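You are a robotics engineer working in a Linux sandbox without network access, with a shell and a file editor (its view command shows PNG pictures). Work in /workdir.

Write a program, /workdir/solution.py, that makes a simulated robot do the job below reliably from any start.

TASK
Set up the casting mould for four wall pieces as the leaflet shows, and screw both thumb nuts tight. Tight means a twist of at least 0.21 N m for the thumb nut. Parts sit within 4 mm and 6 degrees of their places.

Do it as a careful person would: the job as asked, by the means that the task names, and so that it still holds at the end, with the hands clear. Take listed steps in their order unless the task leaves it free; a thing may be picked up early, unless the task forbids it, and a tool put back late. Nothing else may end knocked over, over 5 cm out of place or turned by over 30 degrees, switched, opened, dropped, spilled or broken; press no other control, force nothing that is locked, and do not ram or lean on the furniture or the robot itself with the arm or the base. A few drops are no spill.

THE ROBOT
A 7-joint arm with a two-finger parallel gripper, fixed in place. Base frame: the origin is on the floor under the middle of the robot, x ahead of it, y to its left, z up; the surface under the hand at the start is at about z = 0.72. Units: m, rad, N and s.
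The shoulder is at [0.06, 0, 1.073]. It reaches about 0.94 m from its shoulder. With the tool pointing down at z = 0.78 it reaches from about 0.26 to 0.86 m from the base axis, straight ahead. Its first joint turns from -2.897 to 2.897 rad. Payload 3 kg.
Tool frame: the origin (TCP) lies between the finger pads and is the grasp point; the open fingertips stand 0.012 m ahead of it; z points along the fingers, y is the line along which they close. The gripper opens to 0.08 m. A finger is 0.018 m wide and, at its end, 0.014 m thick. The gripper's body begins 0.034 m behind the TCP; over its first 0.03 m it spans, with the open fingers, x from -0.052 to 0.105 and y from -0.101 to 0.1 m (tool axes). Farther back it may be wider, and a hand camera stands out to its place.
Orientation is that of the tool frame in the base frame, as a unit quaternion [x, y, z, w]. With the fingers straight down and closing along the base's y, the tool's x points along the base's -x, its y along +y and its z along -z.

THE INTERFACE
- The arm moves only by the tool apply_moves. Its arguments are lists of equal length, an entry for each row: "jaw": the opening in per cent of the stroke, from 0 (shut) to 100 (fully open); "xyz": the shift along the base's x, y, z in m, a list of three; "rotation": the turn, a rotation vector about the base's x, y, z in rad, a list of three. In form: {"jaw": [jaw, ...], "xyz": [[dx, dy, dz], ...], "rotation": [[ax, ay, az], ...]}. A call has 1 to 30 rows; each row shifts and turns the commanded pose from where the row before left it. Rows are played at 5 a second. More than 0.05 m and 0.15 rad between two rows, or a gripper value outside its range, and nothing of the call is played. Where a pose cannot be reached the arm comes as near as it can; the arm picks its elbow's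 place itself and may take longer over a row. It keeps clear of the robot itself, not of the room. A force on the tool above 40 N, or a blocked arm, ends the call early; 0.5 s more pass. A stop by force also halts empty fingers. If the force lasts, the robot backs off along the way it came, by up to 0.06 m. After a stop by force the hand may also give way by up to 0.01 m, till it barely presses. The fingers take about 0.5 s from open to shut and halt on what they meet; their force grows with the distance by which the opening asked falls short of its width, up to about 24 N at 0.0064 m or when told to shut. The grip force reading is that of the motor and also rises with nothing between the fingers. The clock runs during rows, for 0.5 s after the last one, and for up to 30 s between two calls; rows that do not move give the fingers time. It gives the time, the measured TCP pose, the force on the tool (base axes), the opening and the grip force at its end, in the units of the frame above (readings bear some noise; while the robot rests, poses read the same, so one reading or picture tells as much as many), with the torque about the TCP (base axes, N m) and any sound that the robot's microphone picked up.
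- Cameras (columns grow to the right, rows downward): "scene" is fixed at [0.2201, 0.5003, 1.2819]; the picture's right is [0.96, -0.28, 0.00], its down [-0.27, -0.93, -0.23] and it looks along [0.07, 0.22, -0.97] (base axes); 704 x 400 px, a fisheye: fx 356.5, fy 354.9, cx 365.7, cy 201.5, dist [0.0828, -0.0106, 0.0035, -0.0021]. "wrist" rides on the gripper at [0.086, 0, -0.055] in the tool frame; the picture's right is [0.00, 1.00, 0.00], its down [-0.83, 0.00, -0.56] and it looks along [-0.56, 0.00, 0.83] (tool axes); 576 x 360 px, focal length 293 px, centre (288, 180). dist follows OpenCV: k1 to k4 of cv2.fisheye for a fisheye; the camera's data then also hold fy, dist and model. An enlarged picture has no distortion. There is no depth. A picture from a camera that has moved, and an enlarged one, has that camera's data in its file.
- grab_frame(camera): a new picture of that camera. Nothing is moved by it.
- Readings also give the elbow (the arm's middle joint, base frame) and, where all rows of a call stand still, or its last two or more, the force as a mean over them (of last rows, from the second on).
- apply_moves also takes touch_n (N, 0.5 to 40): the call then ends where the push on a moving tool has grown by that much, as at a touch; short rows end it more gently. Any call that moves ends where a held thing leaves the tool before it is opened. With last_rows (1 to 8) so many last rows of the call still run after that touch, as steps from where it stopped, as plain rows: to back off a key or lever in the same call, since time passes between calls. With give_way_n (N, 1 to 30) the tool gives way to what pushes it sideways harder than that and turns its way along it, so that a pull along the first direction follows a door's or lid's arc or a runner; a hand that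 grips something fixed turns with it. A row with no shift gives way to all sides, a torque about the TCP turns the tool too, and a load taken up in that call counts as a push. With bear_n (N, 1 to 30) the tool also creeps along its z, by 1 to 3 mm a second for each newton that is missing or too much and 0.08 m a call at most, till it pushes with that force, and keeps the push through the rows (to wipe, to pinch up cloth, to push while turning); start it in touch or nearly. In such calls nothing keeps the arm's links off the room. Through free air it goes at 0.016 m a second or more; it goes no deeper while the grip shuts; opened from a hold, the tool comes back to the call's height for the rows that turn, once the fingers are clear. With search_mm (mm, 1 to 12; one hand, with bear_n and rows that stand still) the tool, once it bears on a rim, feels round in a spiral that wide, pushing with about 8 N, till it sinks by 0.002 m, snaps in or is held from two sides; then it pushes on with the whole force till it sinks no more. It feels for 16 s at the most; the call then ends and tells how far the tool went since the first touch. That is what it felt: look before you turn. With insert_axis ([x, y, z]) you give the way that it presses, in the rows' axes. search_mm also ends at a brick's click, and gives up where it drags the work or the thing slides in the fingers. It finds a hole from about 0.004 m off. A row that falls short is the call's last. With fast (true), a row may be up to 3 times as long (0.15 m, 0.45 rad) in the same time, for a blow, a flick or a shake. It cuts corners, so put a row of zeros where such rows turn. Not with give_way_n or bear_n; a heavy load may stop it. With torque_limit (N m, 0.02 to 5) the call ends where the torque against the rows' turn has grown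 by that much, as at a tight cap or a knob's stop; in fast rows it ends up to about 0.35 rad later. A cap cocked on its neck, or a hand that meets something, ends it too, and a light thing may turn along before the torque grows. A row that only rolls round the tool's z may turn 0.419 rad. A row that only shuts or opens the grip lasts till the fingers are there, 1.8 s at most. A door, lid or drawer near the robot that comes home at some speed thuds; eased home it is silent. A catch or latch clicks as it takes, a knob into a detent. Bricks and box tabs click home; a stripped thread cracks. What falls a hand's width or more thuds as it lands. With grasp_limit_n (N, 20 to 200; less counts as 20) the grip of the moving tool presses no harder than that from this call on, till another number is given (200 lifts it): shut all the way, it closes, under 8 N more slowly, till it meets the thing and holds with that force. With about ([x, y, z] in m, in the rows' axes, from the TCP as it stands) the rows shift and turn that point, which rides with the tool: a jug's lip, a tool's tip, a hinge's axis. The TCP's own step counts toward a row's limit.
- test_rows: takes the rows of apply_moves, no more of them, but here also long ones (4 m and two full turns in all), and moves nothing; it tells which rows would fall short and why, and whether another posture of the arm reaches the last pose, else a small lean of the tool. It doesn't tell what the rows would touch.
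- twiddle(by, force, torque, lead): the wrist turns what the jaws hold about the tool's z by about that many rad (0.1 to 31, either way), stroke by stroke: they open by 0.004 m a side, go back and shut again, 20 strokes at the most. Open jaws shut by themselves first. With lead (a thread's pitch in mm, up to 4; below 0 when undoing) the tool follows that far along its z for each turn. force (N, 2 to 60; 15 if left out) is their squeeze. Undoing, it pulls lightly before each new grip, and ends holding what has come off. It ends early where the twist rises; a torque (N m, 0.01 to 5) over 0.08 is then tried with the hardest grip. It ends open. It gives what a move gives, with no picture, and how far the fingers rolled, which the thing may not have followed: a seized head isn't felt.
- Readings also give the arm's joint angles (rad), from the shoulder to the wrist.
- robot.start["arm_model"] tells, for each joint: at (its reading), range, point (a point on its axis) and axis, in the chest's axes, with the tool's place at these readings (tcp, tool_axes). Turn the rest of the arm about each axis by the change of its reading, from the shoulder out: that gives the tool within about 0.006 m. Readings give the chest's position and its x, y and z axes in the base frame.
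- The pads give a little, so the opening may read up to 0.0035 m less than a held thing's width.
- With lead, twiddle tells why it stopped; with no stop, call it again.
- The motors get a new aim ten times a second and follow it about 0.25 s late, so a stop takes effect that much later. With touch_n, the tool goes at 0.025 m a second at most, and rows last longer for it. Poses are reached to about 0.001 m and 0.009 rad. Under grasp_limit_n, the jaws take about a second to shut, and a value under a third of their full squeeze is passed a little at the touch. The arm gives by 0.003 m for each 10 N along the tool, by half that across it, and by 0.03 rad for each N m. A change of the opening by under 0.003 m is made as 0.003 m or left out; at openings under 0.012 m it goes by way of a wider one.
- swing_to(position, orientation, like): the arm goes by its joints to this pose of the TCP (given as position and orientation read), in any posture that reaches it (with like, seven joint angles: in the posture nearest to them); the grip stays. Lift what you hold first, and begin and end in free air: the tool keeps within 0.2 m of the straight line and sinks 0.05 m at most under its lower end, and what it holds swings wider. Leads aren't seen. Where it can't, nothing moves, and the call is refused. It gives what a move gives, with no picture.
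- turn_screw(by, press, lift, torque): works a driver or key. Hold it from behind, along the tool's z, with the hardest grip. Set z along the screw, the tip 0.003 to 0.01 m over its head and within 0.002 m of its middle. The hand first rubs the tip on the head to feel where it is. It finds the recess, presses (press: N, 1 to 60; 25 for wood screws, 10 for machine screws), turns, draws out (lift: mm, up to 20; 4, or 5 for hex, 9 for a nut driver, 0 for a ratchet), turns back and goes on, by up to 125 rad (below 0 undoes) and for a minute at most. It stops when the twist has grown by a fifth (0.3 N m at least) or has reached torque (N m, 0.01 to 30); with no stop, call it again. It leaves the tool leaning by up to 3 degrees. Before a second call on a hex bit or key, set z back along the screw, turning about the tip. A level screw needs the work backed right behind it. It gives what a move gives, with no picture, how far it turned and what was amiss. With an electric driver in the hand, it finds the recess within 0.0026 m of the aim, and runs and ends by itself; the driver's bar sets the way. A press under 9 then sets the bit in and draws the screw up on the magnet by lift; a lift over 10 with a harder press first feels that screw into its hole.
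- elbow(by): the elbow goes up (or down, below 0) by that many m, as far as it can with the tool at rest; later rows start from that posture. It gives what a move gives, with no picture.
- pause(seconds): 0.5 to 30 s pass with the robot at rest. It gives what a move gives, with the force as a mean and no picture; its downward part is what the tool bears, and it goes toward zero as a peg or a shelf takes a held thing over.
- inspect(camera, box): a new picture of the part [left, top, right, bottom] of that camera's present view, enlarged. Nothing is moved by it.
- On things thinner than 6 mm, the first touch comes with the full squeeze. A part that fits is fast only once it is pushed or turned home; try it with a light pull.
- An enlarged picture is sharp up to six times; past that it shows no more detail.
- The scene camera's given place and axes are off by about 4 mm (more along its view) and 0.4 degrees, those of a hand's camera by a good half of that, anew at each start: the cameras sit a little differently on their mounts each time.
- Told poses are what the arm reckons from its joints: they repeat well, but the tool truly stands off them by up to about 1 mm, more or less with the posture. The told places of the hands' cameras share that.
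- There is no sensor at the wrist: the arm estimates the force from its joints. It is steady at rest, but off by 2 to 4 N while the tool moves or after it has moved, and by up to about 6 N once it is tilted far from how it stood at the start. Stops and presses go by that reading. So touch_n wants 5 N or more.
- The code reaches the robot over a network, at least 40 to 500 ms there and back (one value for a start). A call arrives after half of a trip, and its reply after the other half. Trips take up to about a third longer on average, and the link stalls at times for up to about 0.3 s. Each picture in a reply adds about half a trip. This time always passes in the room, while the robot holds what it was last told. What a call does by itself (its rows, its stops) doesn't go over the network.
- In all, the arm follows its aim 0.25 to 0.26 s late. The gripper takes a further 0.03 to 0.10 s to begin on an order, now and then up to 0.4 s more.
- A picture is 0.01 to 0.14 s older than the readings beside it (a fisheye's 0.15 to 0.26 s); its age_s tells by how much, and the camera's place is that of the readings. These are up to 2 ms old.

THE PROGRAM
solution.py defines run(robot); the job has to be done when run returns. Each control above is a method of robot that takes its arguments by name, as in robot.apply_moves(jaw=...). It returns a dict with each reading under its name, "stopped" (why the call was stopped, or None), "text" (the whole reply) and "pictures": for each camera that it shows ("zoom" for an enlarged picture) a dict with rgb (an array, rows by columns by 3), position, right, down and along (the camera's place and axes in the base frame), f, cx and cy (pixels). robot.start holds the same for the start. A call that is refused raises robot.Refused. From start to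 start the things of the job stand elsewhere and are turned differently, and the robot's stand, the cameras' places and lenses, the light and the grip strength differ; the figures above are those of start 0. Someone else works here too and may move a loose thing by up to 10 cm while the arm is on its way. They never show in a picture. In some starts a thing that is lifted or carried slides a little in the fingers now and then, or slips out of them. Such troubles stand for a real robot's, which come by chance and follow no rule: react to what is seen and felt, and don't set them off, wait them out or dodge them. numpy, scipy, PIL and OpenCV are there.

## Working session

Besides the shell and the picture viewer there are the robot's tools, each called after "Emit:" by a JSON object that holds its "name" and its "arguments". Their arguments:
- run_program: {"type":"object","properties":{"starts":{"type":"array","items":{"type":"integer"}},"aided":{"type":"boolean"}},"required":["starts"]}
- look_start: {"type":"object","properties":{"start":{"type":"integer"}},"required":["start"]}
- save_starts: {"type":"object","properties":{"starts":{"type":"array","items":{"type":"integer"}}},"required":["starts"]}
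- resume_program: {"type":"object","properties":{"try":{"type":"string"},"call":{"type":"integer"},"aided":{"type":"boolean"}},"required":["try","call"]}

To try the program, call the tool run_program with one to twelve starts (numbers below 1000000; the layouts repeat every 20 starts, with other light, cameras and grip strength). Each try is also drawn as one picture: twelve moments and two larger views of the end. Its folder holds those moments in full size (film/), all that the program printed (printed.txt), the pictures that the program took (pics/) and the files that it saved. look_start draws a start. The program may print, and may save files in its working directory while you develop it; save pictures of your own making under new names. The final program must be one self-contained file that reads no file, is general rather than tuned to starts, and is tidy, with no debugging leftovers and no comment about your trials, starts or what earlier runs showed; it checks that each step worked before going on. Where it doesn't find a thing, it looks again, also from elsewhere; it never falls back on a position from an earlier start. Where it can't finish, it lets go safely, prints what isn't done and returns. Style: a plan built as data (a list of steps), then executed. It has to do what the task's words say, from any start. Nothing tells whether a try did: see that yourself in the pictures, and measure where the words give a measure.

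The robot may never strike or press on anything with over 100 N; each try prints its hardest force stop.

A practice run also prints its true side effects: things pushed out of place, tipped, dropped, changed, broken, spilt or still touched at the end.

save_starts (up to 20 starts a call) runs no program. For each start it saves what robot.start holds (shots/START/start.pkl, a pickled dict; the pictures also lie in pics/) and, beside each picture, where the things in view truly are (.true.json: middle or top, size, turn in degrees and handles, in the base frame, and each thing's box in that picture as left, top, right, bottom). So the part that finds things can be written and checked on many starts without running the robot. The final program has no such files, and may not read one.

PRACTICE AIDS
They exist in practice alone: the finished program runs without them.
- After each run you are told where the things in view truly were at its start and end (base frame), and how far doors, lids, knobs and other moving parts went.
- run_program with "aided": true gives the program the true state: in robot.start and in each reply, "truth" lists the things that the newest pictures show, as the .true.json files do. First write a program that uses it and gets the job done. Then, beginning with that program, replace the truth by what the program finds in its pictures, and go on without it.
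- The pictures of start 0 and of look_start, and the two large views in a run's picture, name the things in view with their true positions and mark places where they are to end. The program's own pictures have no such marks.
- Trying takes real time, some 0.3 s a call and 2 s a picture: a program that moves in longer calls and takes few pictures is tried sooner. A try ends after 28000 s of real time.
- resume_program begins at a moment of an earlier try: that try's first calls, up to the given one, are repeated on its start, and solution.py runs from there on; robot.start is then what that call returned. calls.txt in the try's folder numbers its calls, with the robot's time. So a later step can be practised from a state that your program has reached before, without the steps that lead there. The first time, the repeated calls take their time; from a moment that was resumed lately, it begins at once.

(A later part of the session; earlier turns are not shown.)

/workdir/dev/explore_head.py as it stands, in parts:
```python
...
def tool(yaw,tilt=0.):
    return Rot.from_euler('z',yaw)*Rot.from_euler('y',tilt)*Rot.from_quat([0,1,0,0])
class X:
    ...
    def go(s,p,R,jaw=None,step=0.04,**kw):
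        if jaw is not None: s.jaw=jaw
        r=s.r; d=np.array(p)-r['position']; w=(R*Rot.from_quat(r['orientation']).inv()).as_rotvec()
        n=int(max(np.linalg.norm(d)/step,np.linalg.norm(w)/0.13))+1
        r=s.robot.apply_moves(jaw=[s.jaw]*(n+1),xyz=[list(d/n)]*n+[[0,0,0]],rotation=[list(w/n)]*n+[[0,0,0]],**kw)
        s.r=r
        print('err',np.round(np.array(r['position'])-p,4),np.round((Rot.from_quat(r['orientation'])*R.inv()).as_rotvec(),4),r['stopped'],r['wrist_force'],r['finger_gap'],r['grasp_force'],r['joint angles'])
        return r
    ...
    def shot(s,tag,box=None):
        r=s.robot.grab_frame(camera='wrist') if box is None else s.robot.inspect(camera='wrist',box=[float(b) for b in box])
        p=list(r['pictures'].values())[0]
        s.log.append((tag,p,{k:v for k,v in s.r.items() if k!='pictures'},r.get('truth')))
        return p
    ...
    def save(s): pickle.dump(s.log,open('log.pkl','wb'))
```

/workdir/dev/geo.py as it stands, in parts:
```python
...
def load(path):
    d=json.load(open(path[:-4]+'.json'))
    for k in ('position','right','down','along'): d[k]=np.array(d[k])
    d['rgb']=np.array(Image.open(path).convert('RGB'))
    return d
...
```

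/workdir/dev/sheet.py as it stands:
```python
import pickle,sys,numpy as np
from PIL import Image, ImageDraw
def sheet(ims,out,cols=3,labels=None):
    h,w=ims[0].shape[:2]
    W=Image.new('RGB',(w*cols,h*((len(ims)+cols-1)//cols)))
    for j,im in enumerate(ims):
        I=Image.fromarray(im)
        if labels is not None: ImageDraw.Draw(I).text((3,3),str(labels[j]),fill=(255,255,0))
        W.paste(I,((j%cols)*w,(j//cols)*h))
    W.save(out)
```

```bash
cd /workdir; awk '/^---/{print} /^grip/{print} /^err/{ if ($0 ~ /stopped/) print }' runs/006_start0/printed.txt | cut -c1-150 | head -60; sed -n 1,45p runs/006_start0/printed.txt | cut -c1-130; python3 -c "
import sys; sys.path.insert(0,'dev')
from sheet import *
L=pickle.load(open('runs/006_start0/log.pkl','rb'))
idx=[i for i,l in enumerate(L) if l[0][-1]=='z']
sheet([L[i][1]['rgb'] for i in idx],f'pics/a.png',3,idx)
seen=set();idx=[]
for i,l in enumerate(L):
    if l[0][-2:] in('_h','_a','_c') and l[0] not in seen: seen.add(l[0]); idx.append(i)
idx.append(len(L)-1)
sheet([L[i][1]['rgb'] for i in idx],f'pics/b.png',3,[(i,L[i][0]) for i in idx])
"
```

```text
--- side
grip 0.0118 24.1 [1.2, 1.0, 0.6] None
grip 0.0199 0.0 [0.8, 0.1, 0.0] None
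--- side
grip 0.0118 24.6 [1.2, 1.1, 1.0] None
grip 0.0199 0.0 [0.7, 0.5, 0.3] None
--- plate
grip 0.0093 24.3 [-1.3, -0.4, -0.4] None
err [ 0.0008 -0.0003  0.01  ] [0.0018 0.0008 0.0021] stopped in row 10: the force on the tool changed by as much as was asked; the commanded pose now 
grip 0.0163 0.0 [6.2, -8.0, 3.4] None
--- plate
grip 0.0093 23.4 [0.9, 1.3, -0.5] None
grip 0.0183 0.1 [0.5, -0.1, 0.4] None
--- plate
grip 0.0093 23.9 [-0.6, 0.1, 1.2] None
grip 0.0183 0.0 [-0.5, 1.1, 0.1] None
--- plate
grip 0.0093 24.3 [0.9, -1.2, 1.2] None
grip 0.0183 0.0 [-0.4, 1.5, 0.1] None
--- plate
grip 0.0093 24.2 [0.7, -0.6, 1.4] None
err [-0.0003  0.0005  0.0091] [-0.0011 -0.0026 -0.0005] stopped in row 10: the force on the tool changed by as much as was asked; the commanded pose n
grip 0.0169 0.1 [-4.3, 3.9, 0.5] None
--- cage
grip 0.0112 23.9 [-0.2, -0.1, 0.5] None
grip 0.0203 0.0 [0.5, -0.7, 0.3] None
--- cage
grip 0.0112 24.0 [0.2, -1.3, 0.0] None
grip 0.0203 0.1 [-0.3, 0.7, -0.4] None
--- cage
grip 0.0112 24.1 [0.1, 1.0, 0.6] None
grip 0.0203 0.0 [-0.1, 1.3, -0.5] None
--- cage
grip 0.0115 23.5 [0.6, 1.6, 0.5] None
grip 0.0206 0.1 [0.2, -0.9, 0.5] None
--- bar
grip 0.0217 23.8 [-0.4, -0.2, 0.2] None
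grip 0.0297 0.1 [-0.5, -0.1, -0.9] None
--- nut
grip 0.0283 24.0 [-0.6, 0.0, 0.6] None
err [ 0.0004 -0.0003  0.0062] [0.     0.     0.0009] stopped in row 4: the force on the tool changed by as much as was asked; the commanded pose now l
--- side
err [ 0.     -0.0006  0.0009] [ 0.0025  0.0013 -0.0004] None [0.5, 1.3, 1.5] 0.0236 0.1 [1.016, 0.962, 0.429, 1.098, -0.38, 1.154,
err [0.     0.0002 0.0002] [ 0.0006  0.0019 -0.0004] None [-0.1, 0.2, -0.2] 0.0236 0.0 [1.037, 1.101, 0.398, 1.073, -0.408, 1.04, 
err [ 0.0006 -0.0001 -0.0004] [-0.0038 -0.0051 -0.0023] None [1.2, 1.1, 0.8] 0.0236 0.0 [1.049, 1.148, 0.382, 1.047, -0.421, 1.016
grip 0.0118 24.1 [1.2, 1.0, 0.6] None
err [-0.0002 -0.0001  0.0002] [-0.0013  0.0025 -0.0004] None [0.8, 0.5, -0.6] 0.0118 23.9 [1.038, 1.11, 0.394, 1.068, -0.41, 1.037
err [ 0.     -0.0001  0.0006] [-0.0013  0.0025 -0.0004] None [0.5, 1.0, -0.2] 0.0118 24.4 [1.019, 0.944, 0.433, 1.075, -0.372, 1.1
err [ 0.0021  0.1188 -0.0393] [0.8214 0.1742 0.8184] None [0.1, 0.5, -0.6] 0.0118 24.0 [1.223, 1.213, 0.255, 0.436, -0.34, 1.953, 
err [ 0.0002 -0.0005  0.001 ] [-0.0034 -0.0029 -0.0078] None [-0.3, 0.9, -0.3] 0.0118 24.2 [0.508, 0.414, 0.438, 1.962, -0.239, 0.
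err [ 0.0002  0.0008 -0.0012] [-0.0034 -0.0029  0.0004] None [0.2, 0.9, -0.9] 0.0118 24.0 [0.59, 0.632, 0.333, 1.951, -0.346, 0.61
err [-0.0001 -0.0004  0.0006] [0.0005 0.0063 0.0004] None [-0.1, 1.0, -0.7] 0.0118 24.2 [0.579, 0.628, 0.342, 1.953, -0.335, 0.62,
err [ 0.     -0.0002  0.0008] [ 0.0003 -0.0045  0.003 ] None [2.8, 0.5, 0.5] 0.0118 23.9 [0.597, 0.663, 0.321, 1.946, -0.361, 0.58
 [0.04, -0.13, -0.09]
grip 0.0199 0.0 [0.8, 0.1, 0.0] None
err [ 0.0001 -0.0005  0.0002] [ 0.0008  0.0018 -0.0059] None [-0.3, 0.3, 0.3] 0.0199 0.0 [0.522, 0.449, 0.419, 1.967, -0.251, 0.77
--- side
err [-0.0004  0.0004  0.0001] [-0.0032 -0.0032  0.004 ] None [0.1, 0.6, 0.7] 0.0238 0.0 [0.958, 0.794, 0.457, 1.41, -0.38, 1.026, 
err [ 0.0007 -0.     -0.0002] [0.0063 0.0063 0.004 ] None [-0.3, 0.0, -0.3] 0.0238 0.1 [0.993, 0.927, 0.396, 1.408, -0.4, 0.881, -
err [-0.      0.0002 -0.0003] [-0.0044 -0.0006 -0.0049] None [1.0, 1.0, 0.5] 0.0238 0.0 [1.012, 0.976, 0.377, 1.381, -0.414, 0.867
grip 0.0118 24.6 [1.2, 1.1, 1.0] None
err [-0.     -0.0006  0.    ] [ 0.0032 -0.0032 -0.0049] None [-0.6, 0.6, 0.8] 0.0118 24.2 [1.002, 0.932, 0.387, 1.408, -0.408, 0.8
err [-0.0006  0.0005  0.0003] [-0.0038  0.0013  0.004 ] None [-0.8, 0.7, -1.2] 0.0118 24.3 [0.969, 0.764, 0.447, 1.4, -0.353, 1.05
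err [-0.0001 -0.0006 -0.0004] [-0.0008 -0.0018  0.0004] None [-0.1, 1.0, -1.7] 0.0118 24.0 [0.482, 0.248, 0.457, 2.204, -0.166, 0.
err [ 0.0003  0.0001 -0.0001] [ 0.0018 -0.0008  0.0004] None [-0.1, -0.1, -1.2] 0.0118 23.7 [0.583, 0.496, 0.326, 2.194, -0.328, 0
err [0.0003 0.0002 0.0001] [ 0.0018 -0.0008  0.0004] None [0.0, -0.2, -1.3] 0.0118 24.1 [0.583, 0.496, 0.328, 2.192, -0.328, 0.496
err [-0.0005  0.0004  0.0008] [ 0.0011 -0.0026  0.003 ] None [0.9, 0.0, -0.6] 0.0118 24.5 [0.6, 0.536, 0.307, 2.182, -0.354, 0.466
 [0.16, 0.04, 0.04]
grip 0.0199 0.0 [0.7, 0.5, 0.3] None
err [-0.0006 -0.0003 -0.0001] [-0.0008 -0.0018  0.0004] None [-0.4, 0.7, -0.7] 0.0199 0.0 [0.499, 0.286, 0.438, 2.211, -0.194, 0.6
--- plate
err [-0.0003  0.0003 -0.0004] [-0.0052  0.0064 -0.0027] None [0.1, 0.7, 0.0] 0.0229 0.0 [1.243, 0.504, 0.351, 1.862, -0.22, 0.819,
err [ 0.0002 -0.0001 -0.0003] [ 0.0008 -0.0018 -0.0045] None [0.0, 1.2, -0.4] 0.0229 0.1 [1.314, 0.688, 0.262, 1.854, -0.283, 0.63
err [-0.0002 -0.0004 -0.0001] [0.     0.     0.0044] None [-1.2, -0.6, -0.5] 0.0229 0.0 [1.325, 0.74, 0.248, 1.836, -0.298, 0.602,
grip 0.0093 24.3 [-1.3, -0.4, -0.4] None
err [ 0.0003 -0.0001  0.0004] [ 0.      0.     -0.0027] None [-0.2, 2.0, -0.4] 0.0093 23.6 [1.316, 0.698, 0.26, 1.848, -0.284, 0.6
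err [-0.0003  0.      0.0005] [ 0.      0.     -0.0027] None [-0.4, 0.6, -0.2] 0.0093 24.0 [1.262, 0.464, 0.335, 1.862, -0.197, 0.
err [-0.0353  0.0128 -0.011 ] [ 0.1613 -0.1093 -0.0246] None [0.9, 3.2, -0.6] 0.0093 24.4 [1.091, 1.204, 0.318, 0.496, -0.019, 2.4
err [-0.0008  0.0005  0.0005] [ 0.0026 -0.0011  0.004 ] None [0.2, 0.2, -1.3] 0.0093 24.3 [0.806, 0.346, 0.253, 2.032, -0.12, 0.77
err [0.0001 0.0005 0.0004] [ 0.0018  0.0008 -0.0049] None [-0.8, -0.1, 0.0] 0.0093 24.4 [0.827, 0.494, 0.222, 2.037, -0.175, 0.63,
err [-0.0002 -0.0005  0.0004] [0.0018 0.0008 0.004 ] None [-1.0, 0.6, -0.7] 0.0093 23.9 [0.826, 0.49, 0.223, 2.04, -0.176, 0.628, 
err [ 0.0008 -0.0003  0.01  ] [0.0018 0.0008 0.0021] stopped in row 10: the force on the tool changed by as much as was asked; the
clock: 64.2
position: [0.3594, 0.5174, 0.804]
orientation: [-0.382, 0.924, 0.001, 0.0]
wrist_force: [0.8, 0.5, 1.0]
```

View /workdir/pics/a.png

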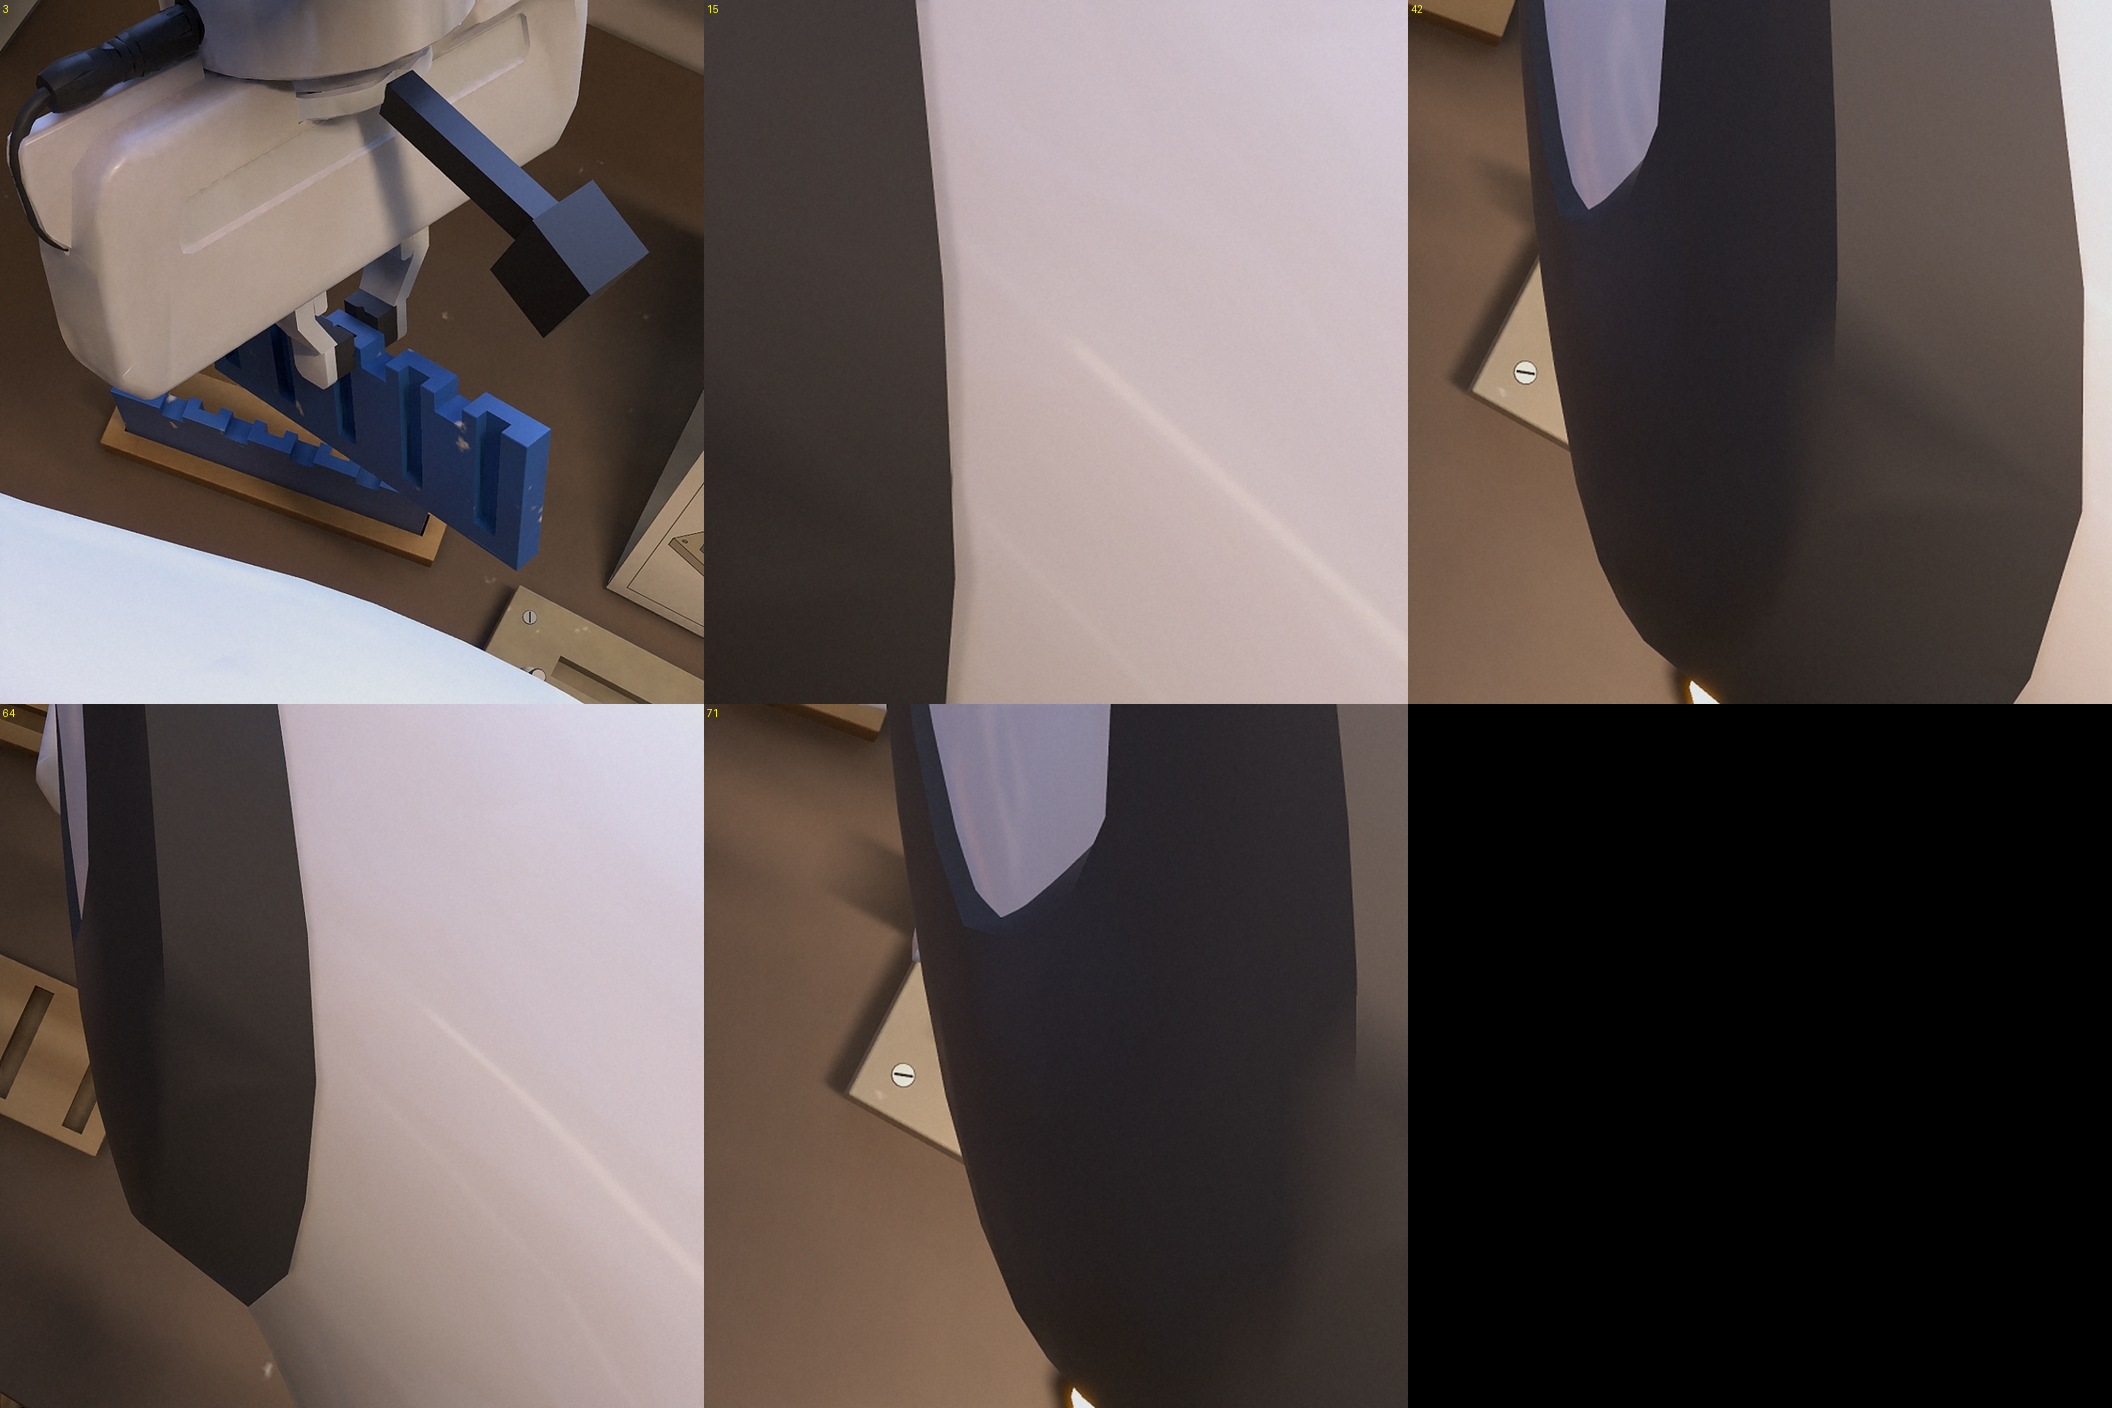

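View /workdir/pics/b.png

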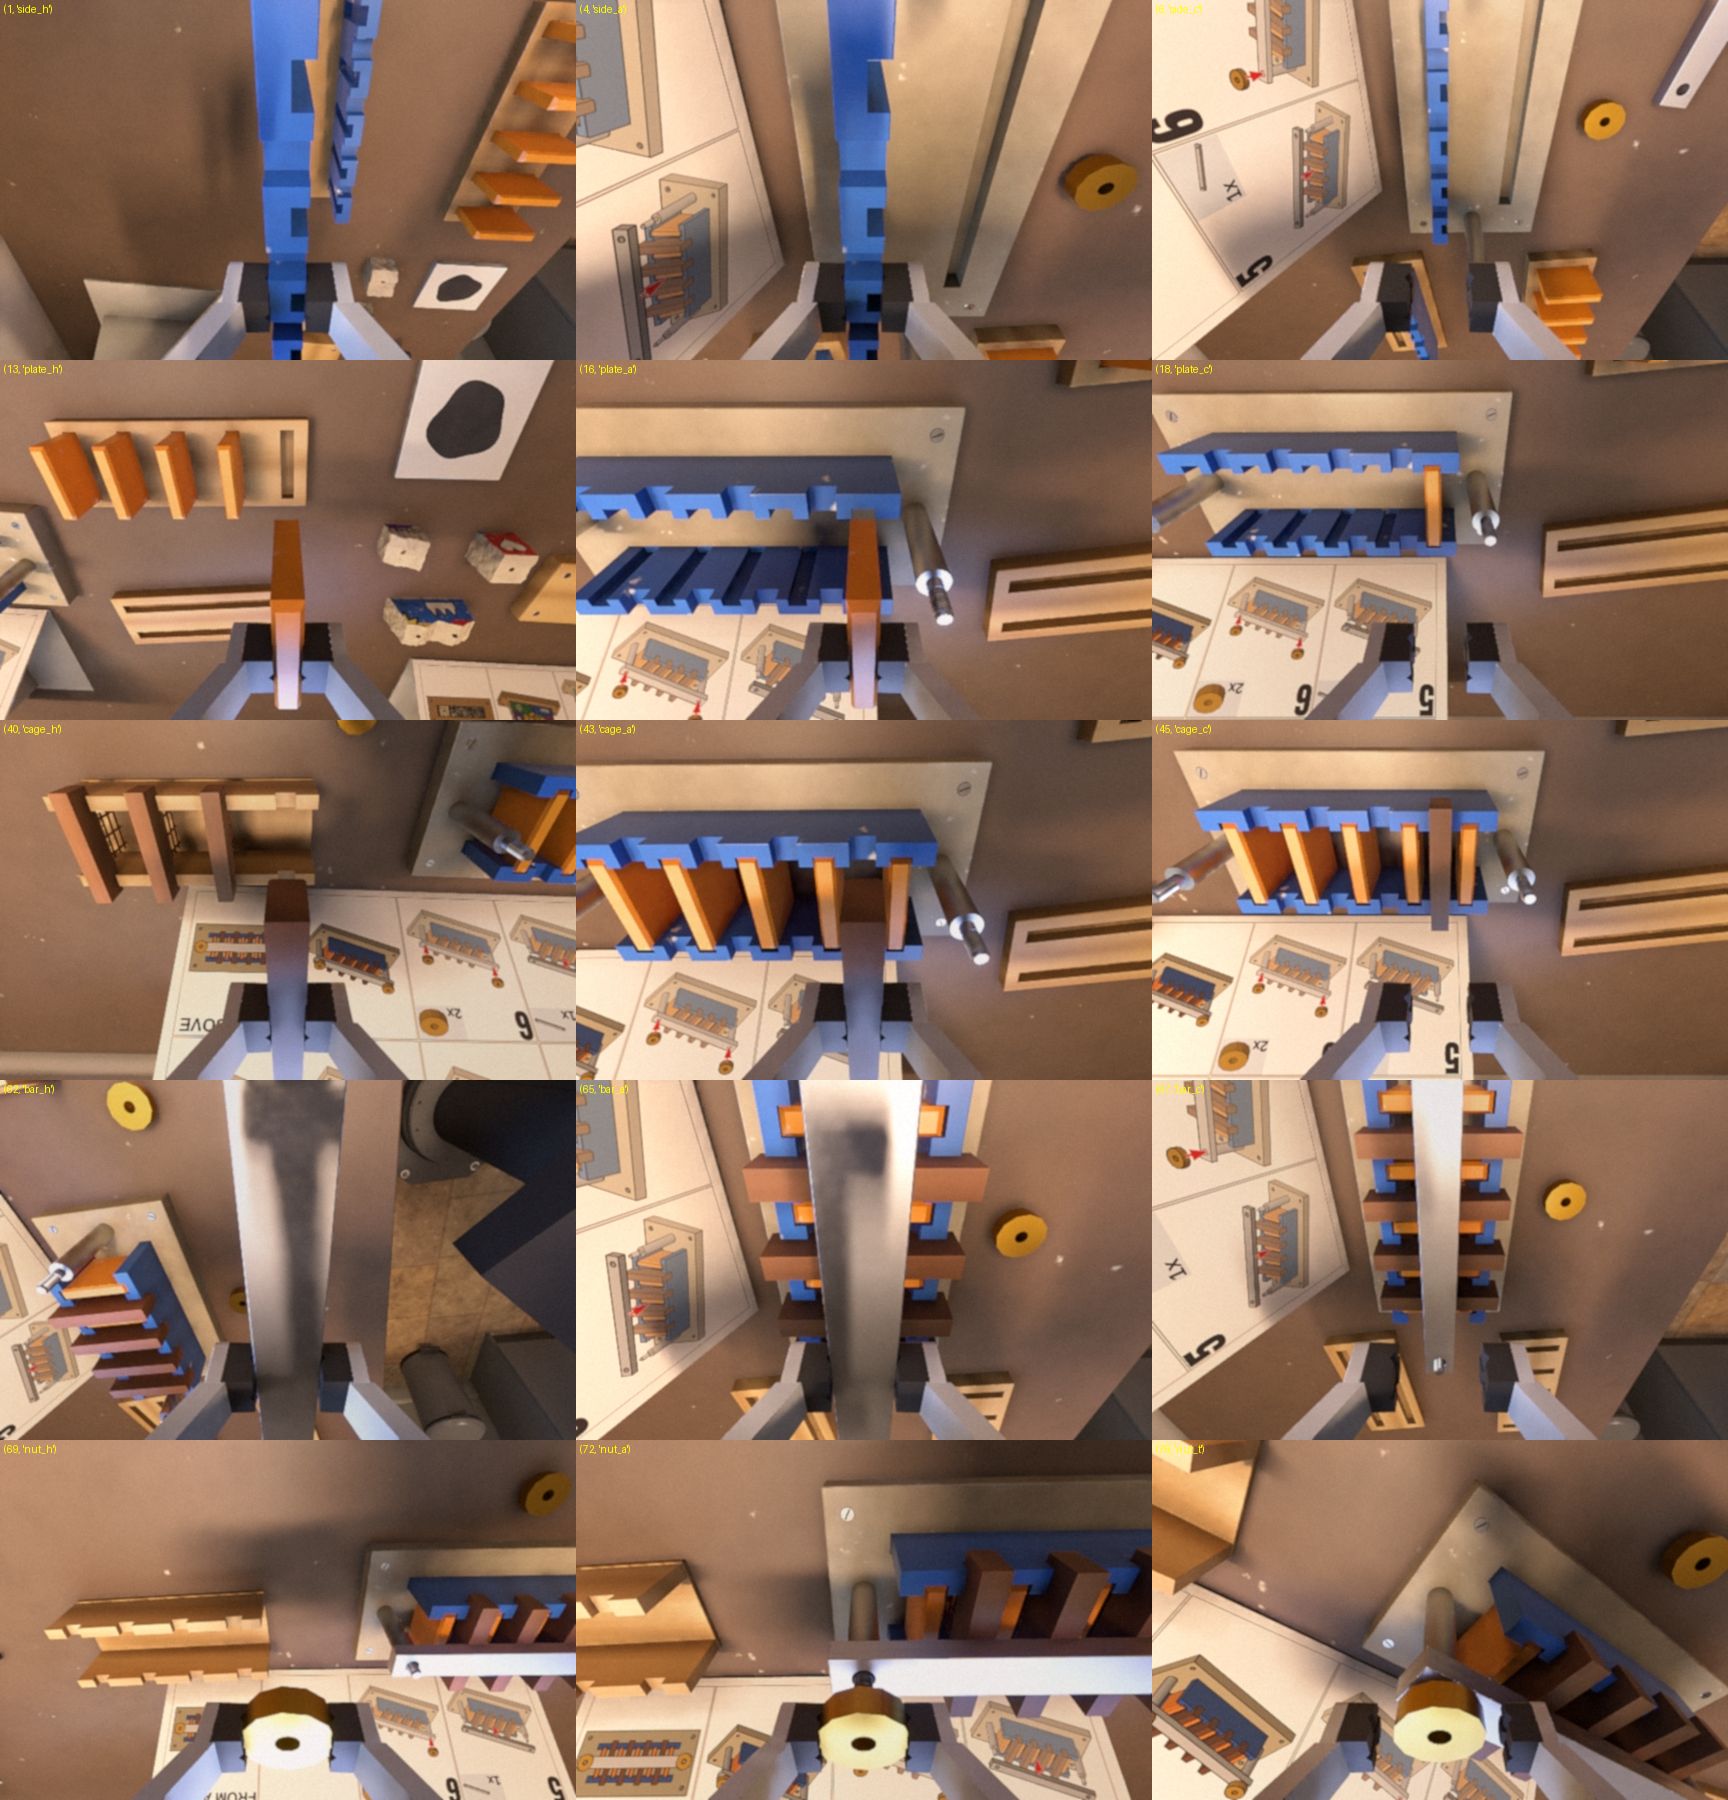

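```bash
cd /workdir; cat dev/explore_head.py > solution.py; cat >> solution.py <<'EOF'
def at(P,x,y,z):
    a=np.radians(P[2]); return np.array([P[0]+x*np.cos(a)-y*np.sin(a),P[1]+x*np.sin(a)+y*np.cos(a),z])/1000
def run(robot):
    x=X(robot)
    x.go([0.41,0.44,0.9],tool(0.8))
    def pose():
        p=robot.grab_frame(camera='wrist')['pictures']['wrist']
        R=Rot.from_matrix(np.stack([p['right'],p['down'],p['along']],1))*Rot.from_matrix(np.array([[0,1,0],[-.8269,0,-.5623],[-.5623,0,.8269]]).T).inv()
        return p['position']-R.apply([0.0857,0,-0.055]),R
    p0,R0=pose()
    def st(d,w,n):
        for i in range(n):
            r=robot.apply_moves(jaw=[100,100],xyz=[list(d),[0,0,0]],rotation=[list(w),[0,0,0]]); p,R=pose()
            print(d,w,np.round((p-p0)*1000,1),np.round((R*R0.inv()).as_rotvec()*1000,1),np.round((r['position']-p0)*1000,1),np.round((Rot.from_quat(r['orientation'])*R0.inv()).as_rotvec()*1000,1))
        x.r=r
    Z=(0,0,0)
    st(Z,Z,2);st((.0003,0,0),Z,8);st((-.0003,0,0),Z,5);st(Z,(0,0,.002),9);st(Z,(0,0,-.002),6);st(Z,(.002,0,0),9);st((0,0,-.0003),Z,6)
    st((0.0104,0,0),Z,3);st(Z,(0,0,0.05),3)
    R=(372.93,259.44,-53.2);R0=tool(np.radians(R[2]+180))
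    up=np.array([0,0,1e-3])
    for off in(0,-36):
        s=at(R,-off,0,734)
        x.go(s+up*100,R0,jaw=50);x.go(s+up*30,R0);print(robot.pause(seconds=2)['mean force']);x.go(s,R0,step=.01);x.go(s,R0,jaw=0);x.shot('g');x.go(s+up*30,R0,step=.01);r=robot.pause(seconds=2);print(r['mean force'],r['torque']);x.shot('h')
        robot.pause(seconds=15);x.shot('h2');x.go(s,R0,step=.01);x.go(s,R0,jaw=50);x.go(s+up*30,R0)
    x.save()
EOF
```

```text
(no output)
```

Emit:
{"name": "run_program", "arguments": {"starts": [0], "aided": true}}

```text
start 0: the program ran to its end; ended at 124 s after 132 calls; force stops 0; side effects: none; picture: runs/007_start0/film.png
truly, at the start (base frame, m): mould side middle [0.256, 0.699, 0.756], turned -37.0 degrees; mould side middle [0.285, 0.738, 0.756], turned 143.0 degrees; mould plate middle [0.063, 0.638, 0.75], turned -40.0 degrees; mould plate middle [0.096, 0.609, 0.75], turned -40.0 degrees; mould plate middle [0.13, 0.581, 0.75], turned -40.0 degrees; mould plate middle [0.164, 0.553, 0.75], turned -40.0 degrees; mould plate middle [0.197, 0.524, 0.75], turned -40.0 degrees; wire cage middle [0.598, 0.309, 0.758], turned -42.0 degrees; wire cage middle [0.633, 0.277, 0.758], turned -42.0 degrees; wire cage middle [0.669, 0.245, 0.758], turned -42.0 degrees; wire cage middle [0.705, 0.212, 0.758], turned -42.0 degrees; clamp bar middle [0.374, 0.259, 0.726], turned -53.0 degrees; thumb nut middle [0.503, 0.281, 0.728], turned 119.0 degrees; thumb nut middle [0.333, 0.398, 0.728], turned 161.0 degrees; plate holder middle [0.13, 0.581, 0.727], turned -40.0 degrees; wash tile middle [-0.071, 0.707, 0.724], turned -42.0 degrees
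truly, at the end (base frame, m): mould side middle [0.256, 0.699, 0.756], turned -37.0 degrees; mould side middle [0.285, 0.738, 0.756], turned 143.0 degrees; mould plate middle [0.063, 0.638, 0.75], turned -40.0 degrees; mould plate middle [0.096, 0.609, 0.75], turned -40.0 degrees; mould plate middle [0.13, 0.581, 0.75], turned -40.0 degrees; mould plate middle [0.164, 0.553, 0.75], turned -40.0 degrees; mould plate middle [0.197, 0.524, 0.75], turned -40.0 degrees; wire cage middle [0.598, 0.309, 0.758], turned -42.0 degrees; wire cage middle [0.633, 0.277, 0.758], turned -42.0 degrees; wire cage middle [0.669, 0.245, 0.758], turned -42.0 degrees; wire cage middle [0.705, 0.212, 0.758], turned -42.0 degrees; clamp bar middle [0.373, 0.26, 0.726], turned -53.0 degrees; thumb nut middle [0.503, 0.281, 0.728], turned 119.0 degrees; thumb nut middle [0.333, 0.398, 0.728], turned 161.0 degrees; cage holder middle [0.651, 0.261, 0.746], turned -42.0 degrees; leaflet middle [0.632, 0.507, 0.853], turned -45.0 degrees
  1.4 101. ] [31.8  0.3 -0.9] [ 15.4  -0.3 101.8]
(0, 0, 0) (0, 0, 0.05) [31.6  0.2 -1. ] [ 15.8   1.9 150.2] [31.8  0.3 -0.9] [ 15.5  -0.2 150.9]
err [ 0.0005 -0.0004 -0.0007] [0.     0.0045 0.0039] None [1.3, 1.0, 0.2] 0.04 0.0 [0.482, 0.115, 0.194, 2.702, -0.065, 0.332, -1.482]
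err [-0.0003  0.0001  0.0005] [ 0.0018 -0.0054  0.0021] None [0.5, 0.0, 1.0] 0.04 0.1 [0.564, 0.354, 0.08, 2.656, -0.227, 0.131, -1.351]
[0.54, -0.02, 1.04]
err [ 0.0004  0.0001 -0.0004] [ 0.0018  0.0036 -0.0033] None [-0.7, 0.1, 0.2] 0.04 0.0 [0.593, 0.464, 0.042, 2.618, -0.248, 0.065, -1.33]
err [ 0.0003 -0.0002  0.0007] [ 0.0027  0.0009 -0.0033] None [-1.1, 0.7, -0.1] 0.0217 24.3 [0.592, 0.459, 0.044, 2.62, -0.248, 0.066, -1.332]
err [-0.0003 -0.0003 -0.0004] [-0.0072 -0.0009  0.0012] None [-0.3, 0.5, -1.7] 0.0217 23.4 [0.565, 0.358, 0.077, 2.651, -0.241, 0.141, -1.339]
[-0.37, 0.51, -1.63] [0.17, -0.03, -0.19]
err [-0.0001  0.0006  0.0005] [ 0.0027 -0.0036  0.0039] None [0.9, -0.7, 0.1] 0.0217 24.0 [0.6, 0.461, 0.033, 2.62, -0.267, 0.059, -1.318]
err [ 0.0004 -0.0002 -0.0004] [ 0.0027  0.0009 -0.0024] None [0.7, -0.8, 1.1] 0.0398 0.0 [0.586, 0.464, 0.044, 2.616, -0.264, 0.063, -1.321]
err [0.0003 0.0002 0.0004] [-0.0036  0.0018 -0.0006] None [0.0, 0.3, 0.3] 0.0398 0.0 [0.576, 0.354, 0.073, 2.651, -0.188, 0.143, -1.381]
err [-0.0006 -0.0002 -0.0003] [-0.0009 -0.0018 -0.0006] None [0.1, -0.1, 0.6] 0.0398 0.1 [0.403, 0.112, 0.187, 2.705, -0.068, 0.326, -1.56]
err [-0.0005 -0.0003 -0.0001] [-0.0018  0.0009 -0.0006] None [0.0, -0.8, 1.4] 0.0398 0.1 [0.473, 0.356, 0.082, 2.655, -0.225, 0.136, -1.442]
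[-0.04, -0.81, 1.33]
err [ 0.0005  0.0005 -0.0001] [-0.0009 -0.0018 -0.0006] None [0.2, 0.5, -1.0] 0.0398 0.0 [0.517, 0.463, 0.033, 2.616, -0.253, 0.065, -1.415]
err [ 0.0002 -0.0004 -0.0001] [-0.0009 -0.0018 -0.0006] None [0.4, 0.1, -0.6] 0.0217 23.8 [0.517, 0.463, 0.031, 2.62, -0.253, 0.063, -1.417]
err [-0.0003 -0.0003  0.    ] [ 0.0063  0.0036 -0.0006] None [0.5, 1.0, -1.7] 0.0217 24.0 [0.438, 0.358, 0.11, 2.655, -0.23, 0.136, -1.445]
[0.67, 1.1, -1.75] [0.01, 0.01, -0.3]
err [0.0002 0.0004 0.0004] [-0.0036  0.0063  0.0021] None [1.0, 0.8, -0.9] 0.0217 24.2 [0.503, 0.461, 0.044, 2.615, -0.262, 0.075, -1.41]
err [ 0.0002  0.0005 -0.0004] [ 0.0036 -0.0063 -0.0006] None [1.0, 0.8, 0.4] 0.0398 0.1 [0.518, 0.464, 0.028, 2.62, -0.267, 0.052, -1.403]
err [-0.0002 -0.0007  0.0001] [-0.0036  0.0018 -0.0006] None [0.0, 1.3, 0.1] 0.0398 0.1 [0.452, 0.356, 0.096, 2.653, -0.248, 0.141, -1.426]
```

```bash
cd /workdir; d=$(ls -d runs/* | tail -1); cut -c1-135 $d/printed.txt; python3 -c "
import sys; sys.path.insert(0,'dev')
from sheet import *
L=pickle.load(open('$d/log.pkl','rb'))
sheet([l[1]['rgb'] for l in L],f'pics/a.png',3)"
```

```text
err [ 0.0009 -0.0003 -0.0009] [-0.0008  0.0018  0.003 ] None [1.1, 0.4, 1.2] 0.08 0.1 [0.81, 0.29, 0.089, 2.171, -0.04, 0.684, 0.122]
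(0, 0, 0) (0, 0, 0) [-0.3  0.1  0.2] [ 0.3 -0.7 -0.6] [-0.2 -0.2  0.1] [ 0.1 -0.2 -1.1]
(0, 0, 0) (0, 0, 0) [-0.3  0.1  0.2] [ 0.3 -0.7 -0.6] [-0.2 -0.2  0.1] [ 0.1 -0.2 -1.1]
(0.0003, 0, 0) (0, 0, 0) [-0.3  0.1  0.2] [ 0.3 -0.7 -0.6] [-0.2 -0.2  0.1] [ 0.1 -0.2 -1.1]
(0.0003, 0, 0) (0, 0, 0) [-0.3 -0.   0.2] [ 0.3 -0.7 -0.6] [-0.2 -0.2  0.1] [ 0.1 -0.2 -1.1]
(0.0003, 0, 0) (0, 0, 0) [ 0.9 -0.4  0.2] [ 0.  -0.7 -0.8] [ 0.8 -0.5  0.1] [ 0.1 -0.2 -1.1]
(0.0003, 0, 0) (0, 0, 0) [ 0.9 -0.4  0.2] [ 0.1 -0.8 -0.8] [ 0.8 -0.4  0.1] [ 0.1 -0.2 -1.1]
(0.0003, 0, 0) (0, 0, 0) [ 0.9 -0.4  0.2] [ 0.  -0.7 -0.8] [ 0.8 -0.5  0.1] [ 0.1 -0.2 -1.1]
(0.0003, 0, 0) (0, 0, 0) [ 0.9 -0.4  0.2] [ 0.  -0.7 -0.8] [ 0.8 -0.5  0.1] [ 0.1 -0.2 -1.1]
(0.0003, 0, 0) (0, 0, 0) [1.9 0.4 0.1] [ 0.5 -0.7 -0.6] [ 2.3  0.4 -0. ] [ 0.1 -0.2 -1.1]
(0.0003, 0, 0) (0, 0, 0) [1.9 0.4 0.1] [ 0.5 -0.7 -0.6] [ 2.2  0.4 -0. ] [ 0.1 -0.2 -1.1]
(-0.0003, 0, 0) (0, 0, 0) [1.9 0.4 0.1] [ 0.6 -0.8 -0.6] [ 2.2  0.5 -0. ] [ 0.1 -0.2 -1.1]
(-0.0003, 0, 0) (0, 0, 0) [1.9 0.4 0.1] [ 0.5 -0.7 -0.6] [ 2.2  0.5 -0. ] [ 0.1 -0.2 -1.1]
(-0.0003, 0, 0) (0, 0, 0) [ 0.8 -0.2  0.1] [ 0.2 -0.8 -0.7] [ 0.6 -0.2  0.4] [ 0.1 -0.2 -1.1]
(-0.0003, 0, 0) (0, 0, 0) [ 0.9 -0.3 -0.1] [ 0.1 -0.7 -0.8] [ 0.7 -0.2  0.3] [ 0.1 -0.2 -1.1]
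(-0.0003, 0, 0) (0, 0, 0) [ 0.8 -0.3 -0.1] [ 0.1 -0.7 -0.7] [ 0.7 -0.2  0.3] [ 0.1 -0.2 -1.1]
(0, 0, 0) (0, 0, 0.002) [ 0.9 -0.3 -0.1] [ 0.1 -0.7 -0.7] [ 0.7 -0.2  0.3] [ 0.1 -0.2 -1.1]
(0, 0, 0) (0, 0, 0.002) [ 0.9 -0.3 -0. ] [ 0.1 -0.7 -0.8] [ 0.7 -0.2  0.3] [ 0.1 -0.2 -1.1]
(0, 0, 0) (0, 0, 0.002) [ 0.9 -0.3 -0. ] [ 0.2 -0.7 -0.7] [ 0.7 -0.2  0.3] [ 0.1 -0.2 -1.1]
(0, 0, 0) (0, 0, 0.002) [ 0.9 -0.3  0.1] [ 0.4 -1.   8.1] [ 0.7 -0.2  0.4] [ 0.1 -0.2  7.8]
(0, 0, 0) (0, 0, 0.002) [ 0.9 -0.3  0.1] [ 0.4 -1.   8. ] [ 0.7 -0.2  0.4] [ 0.1 -0.2  7.8]
(0, 0, 0) (0, 0, 0.002) [ 0.9 -0.3  0.1] [ 0.4 -1.   8. ] [ 0.7 -0.2  0.4] [ 0.1 -0.2  7.8]
(0, 0, 0) (0, 0, 0.002) [ 0.9 -0.3  0.1] [ 0.4 -1.   8. ] [ 0.7 -0.2  0.3] [ 0.1 -0.2  7.8]
(0, 0, 0) (0, 0, 0.002) [ 0.9 -0.3  0.1] [ 0.4 -1.   8. ] [ 0.7 -0.2  0.4] [ 0.1 -0.2  7.8]
(0, 0, 0) (0, 0, 0.002) [ 0.7 -0.5  0.2] [ 0.6 -0.7 16.9] [ 0.7 -0.2  0.4] [ 0.1 -0.2 16.7]
(0, 0, 0) (0, 0, -0.002) [ 0.7 -0.5  0.2] [ 0.5 -0.7 17. ] [ 0.7 -0.2  0.4] [ 0.1 -0.2 16.7]
(0, 0, 0) (0, 0, -0.002) [ 0.7 -0.3  0.3] [ 0.5 -0.7  8.3] [ 0.7 -0.2  0.4] [ 0.1 -0.2  7.8]
(0, 0, 0) (0, 0, -0.002) [ 0.7 -0.4  0.3] [ 0.5 -0.7  8.3] [ 0.7 -0.2  0.4] [ 0.1 -0.2  7.8]
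(0, 0, 0) (0, 0, -0.002) [ 0.7 -0.3  0.3] [ 0.5 -0.7  8.3] [ 0.7 -0.2  0.4] [ 0.1 -0.2  7.8]
(0, 0, 0) (0, 0, -0.002) [ 0.7 -0.3  0.3] [ 0.5 -0.7  8.3] [ 0.7 -0.2  0.4] [ 0.1 -0.2  7.8]
(0, 0, 0) (0, 0, -0.002) [ 0.7 -0.4  0.2] [ 0.5 -0.7  8.3] [ 0.7 -0.2  0.4] [ 0.1 -0.2  7.8]
(0, 0, 0) (0.002, 0, 0) [ 0.7 -0.3  0.3] [ 0.5 -0.7  8.3] [ 0.7 -0.2  0.4] [ 0.1 -0.2  7.8]
(0, 0, 0) (0.002, 0, 0) [ 0.7 -0.3  0.3] [ 0.5 -0.7  8.3] [ 0.7 -0.2  0.4] [ 0.1 -0.2  7.8]
(0, 0, 0) (0.002, 0, 0) [ 0.4 -0.1 -0. ] [ 5.6 -2.2  2.8] [ 0.6 -0.1  0.3] [ 5.4 -2.4  1.5]
(0, 0, 0) (0.002, 0, 0) [ 0.5 -0.2 -0. ] [ 5.6 -2.2  2.7] [ 0.6 -0.1  0.2] [ 5.4 -2.4  1.5]
(0, 0, 0) (0.002, 0, 0) [ 0.4 -0.2 -0. ] [ 5.6 -2.2  2.8] [ 0.6 -0.1  0.2] [ 5.4 -2.4  1.5]
(0, 0, 0) (0.002, 0, 0) [ 0.8 -0.2  0.1] [13.7 -4.8  2.4] [ 0.6 -0.3  0.2] [11.4 -6.3  3.3]
(0, 0, 0) (0.002, 0, 0) [ 0.8 -0.2  0.1] [13.7 -4.7  2.4] [ 0.6 -0.3  0.2] [11.4 -6.3  3.3]
(0, 0, 0) (0.002, 0, 0) [ 0.8 -0.2  0.1] [13.7 -4.7  2.4] [ 0.6 -0.3  0.2] [11.4 -6.3  3.3]
(0, 0, 0) (0.002, 0, 0) [ 0.8 -0.2  0.1] [13.7 -4.8  2.4] [ 0.6 -0.3  0.2] [11.4 -6.3  3.3]
(0, 0, -0.0003) (0, 0, 0) [ 0.8 -0.2  0.1] [13.7 -4.8  2.4] [ 0.6 -0.3  0.2] [11.4 -6.3  3.3]
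(0, 0, -0.0003) (0, 0, 0) [ 0.8 -0.2  0.1] [13.7 -4.7  2.4] [ 0.6 -0.3  0.2] [11.4 -6.3  3.3]
(0, 0, -0.0003) (0, 0, 0) [ 0.8 -0.2  0.1] [13.7 -4.7  2.5] [ 0.6 -0.3  0.2] [11.4 -6.3  3.3]
(0, 0, -0.0003) (0, 0, 0) [ 0.7 -0.6 -0.9] [13.7 -4.8  2.8] [ 0.7 -0.3 -0.9] [11.4 -6.3  3.3]
(0, 0, -0.0003) (0, 0, 0) [ 0.7 -0.5 -0.8] [13.7 -4.8  2.8] [ 0.7 -0.3 -0.9] [11.4 -6.3  3.3]
(0, 0, -0.0003) (0, 0, 0) [ 0.7 -0.5 -0.8] [13.7 -4.8  2.8] [ 0.7 -0.3 -0.9] [11.4 -6.3  3.3]
(0.0104, 0, 0) (0, 0, 0) [11.3 -0.3 -1. ] [13.4 -4.3  2.5] [11.5 -0.2 -0.8] [12.4 -3.7  3.3]
(0.0104, 0, 0) (0, 0, 0) [21.7 -0.5 -1.5] [13.7 -4.3  2.6] [21.8 -0.4 -1.3] [13.2 -5.5  1.5]
(0.0104, 0, 0) (0, 0, 0) [32.  -0.4 -1.1] [13.8 -4.5  2.6] [32.3 -0.1 -1.2] [13.2 -5.5  1.5]
(0, 0, 0) (0, 0, 0.05) [31.6 -0.2 -1. ] [15.6  1.3 53. ] [32.   0.2 -0.8] [15.4 -0.3 53.5]
(0, 0, 0) (0, 0, 0.05) [31.7  0.1 -1.1] [ 15.8   1.4 101. ] [31.8  0.3 -0.9] [ 15.4  -0.3 101.8]
(0, 0, 0) (0, 0, 0.05) [31.6  0.2 -1. ] [ 15.8   1.9 150.2] [31.8  0.3 -0.9] [ 15.5  -0.2 150.9]
err [ 0.0005 -0.0004 -0.0007] [0.     0.0045 0.0039] None [1.3, 1.0, 0.2] 0.04 0.0 [0.482, 0.115, 0.194, 2.702, -0.065, 0.332, -1.482]
err [-0.0003  0.0001  0.0005] [ 0.0018 -0.0054  0.0021] None [0.5, 0.0, 1.0] 0.04 0.1 [0.564, 0.354, 0.08, 2.656, -0.227, 0.131, -1.351
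[0.54, -0.02, 1.04]
err [ 0.0004  0.0001 -0.0004] [ 0.0018  0.0036 -0.0033] None [-0.7, 0.1, 0.2] 0.04 0.0 [0.593, 0.464, 0.042, 2.618, -0.248, 0.065, -1.3
err [ 0.0003 -0.0002  0.0007] [ 0.0027  0.0009 -0.0033] None [-1.1, 0.7, -0.1] 0.0217 24.3 [0.592, 0.459, 0.044, 2.62, -0.248, 0.066, -
err [-0.0003 -0.0003 -0.0004] [-0.0072 -0.0009  0.0012] None [-0.3, 0.5, -1.7] 0.0217 23.4 [0.565, 0.358, 0.077, 2.651, -0.241, 0.141, 
[-0.37, 0.51, -1.63] [0.17, -0.03, -0.19]
err [-0.0001  0.0006  0.0005] [ 0.0027 -0.0036  0.0039] None [0.9, -0.7, 0.1] 0.0217 24.0 [0.6, 0.461, 0.033, 2.62, -0.267, 0.059, -1.3
err [ 0.0004 -0.0002 -0.0004] [ 0.0027  0.0009 -0.0024] None [0.7, -0.8, 1.1] 0.0398 0.0 [0.586, 0.464, 0.044, 2.616, -0.264, 0.063, -1
err [0.0003 0.0002 0.0004] [-0.0036  0.0018 -0.0006] None [0.0, 0.3, 0.3] 0.0398 0.0 [0.576, 0.354, 0.073, 2.651, -0.188, 0.143, -1.381
err [-0.0006 -0.0002 -0.0003] [-0.0009 -0.0018 -0.0006] None [0.1, -0.1, 0.6] 0.0398 0.1 [0.403, 0.112, 0.187, 2.705, -0.068, 0.326, -1
err [-0.0005 -0.0003 -0.0001] [-0.0018  0.0009 -0.0006] None [0.0, -0.8, 1.4] 0.0398 0.1 [0.473, 0.356, 0.082, 2.655, -0.225, 0.136, -1
[-0.04, -0.81, 1.33]
err [ 0.0005  0.0005 -0.0001] [-0.0009 -0.0018 -0.0006] None [0.2, 0.5, -1.0] 0.0398 0.0 [0.517, 0.463, 0.033, 2.616, -0.253, 0.065, -1
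err [ 0.0002 -0.0004 -0.0001] [-0.0009 -0.0018 -0.0006] None [0.4, 0.1, -0.6] 0.0217 23.8 [0.517, 0.463, 0.031, 2.62, -0.253, 0.063, -1
err [-0.0003 -0.0003  0.    ] [ 0.0063  0.0036 -0.0006] None [0.5, 1.0, -1.7] 0.0217 24.0 [0.438, 0.358, 0.11, 2.655, -0.23, 0.136, -1.
[0.67, 1.1, -1.75] [0.01, 0.01, -0.3]
err [0.0002 0.0004 0.0004] [-0.0036  0.0063  0.0021] None [1.0, 0.8, -0.9] 0.0217 24.2 [0.503, 0.461, 0.044, 2.615, -0.262, 0.075, -1.4
err [ 0.0002  0.0005 -0.0004] [ 0.0036 -0.0063 -0.0006] None [1.0, 0.8, 0.4] 0.0398 0.1 [0.518, 0.464, 0.028, 2.62, -0.267, 0.052, -1.4
err [-0.0002 -0.0007  0.0001] [-0.0036  0.0018 -0.0006] None [0.0, 1.3, 0.1] 0.0398 0.1 [0.452, 0.356, 0.096, 2.653, -0.248, 0.141, -1.
```

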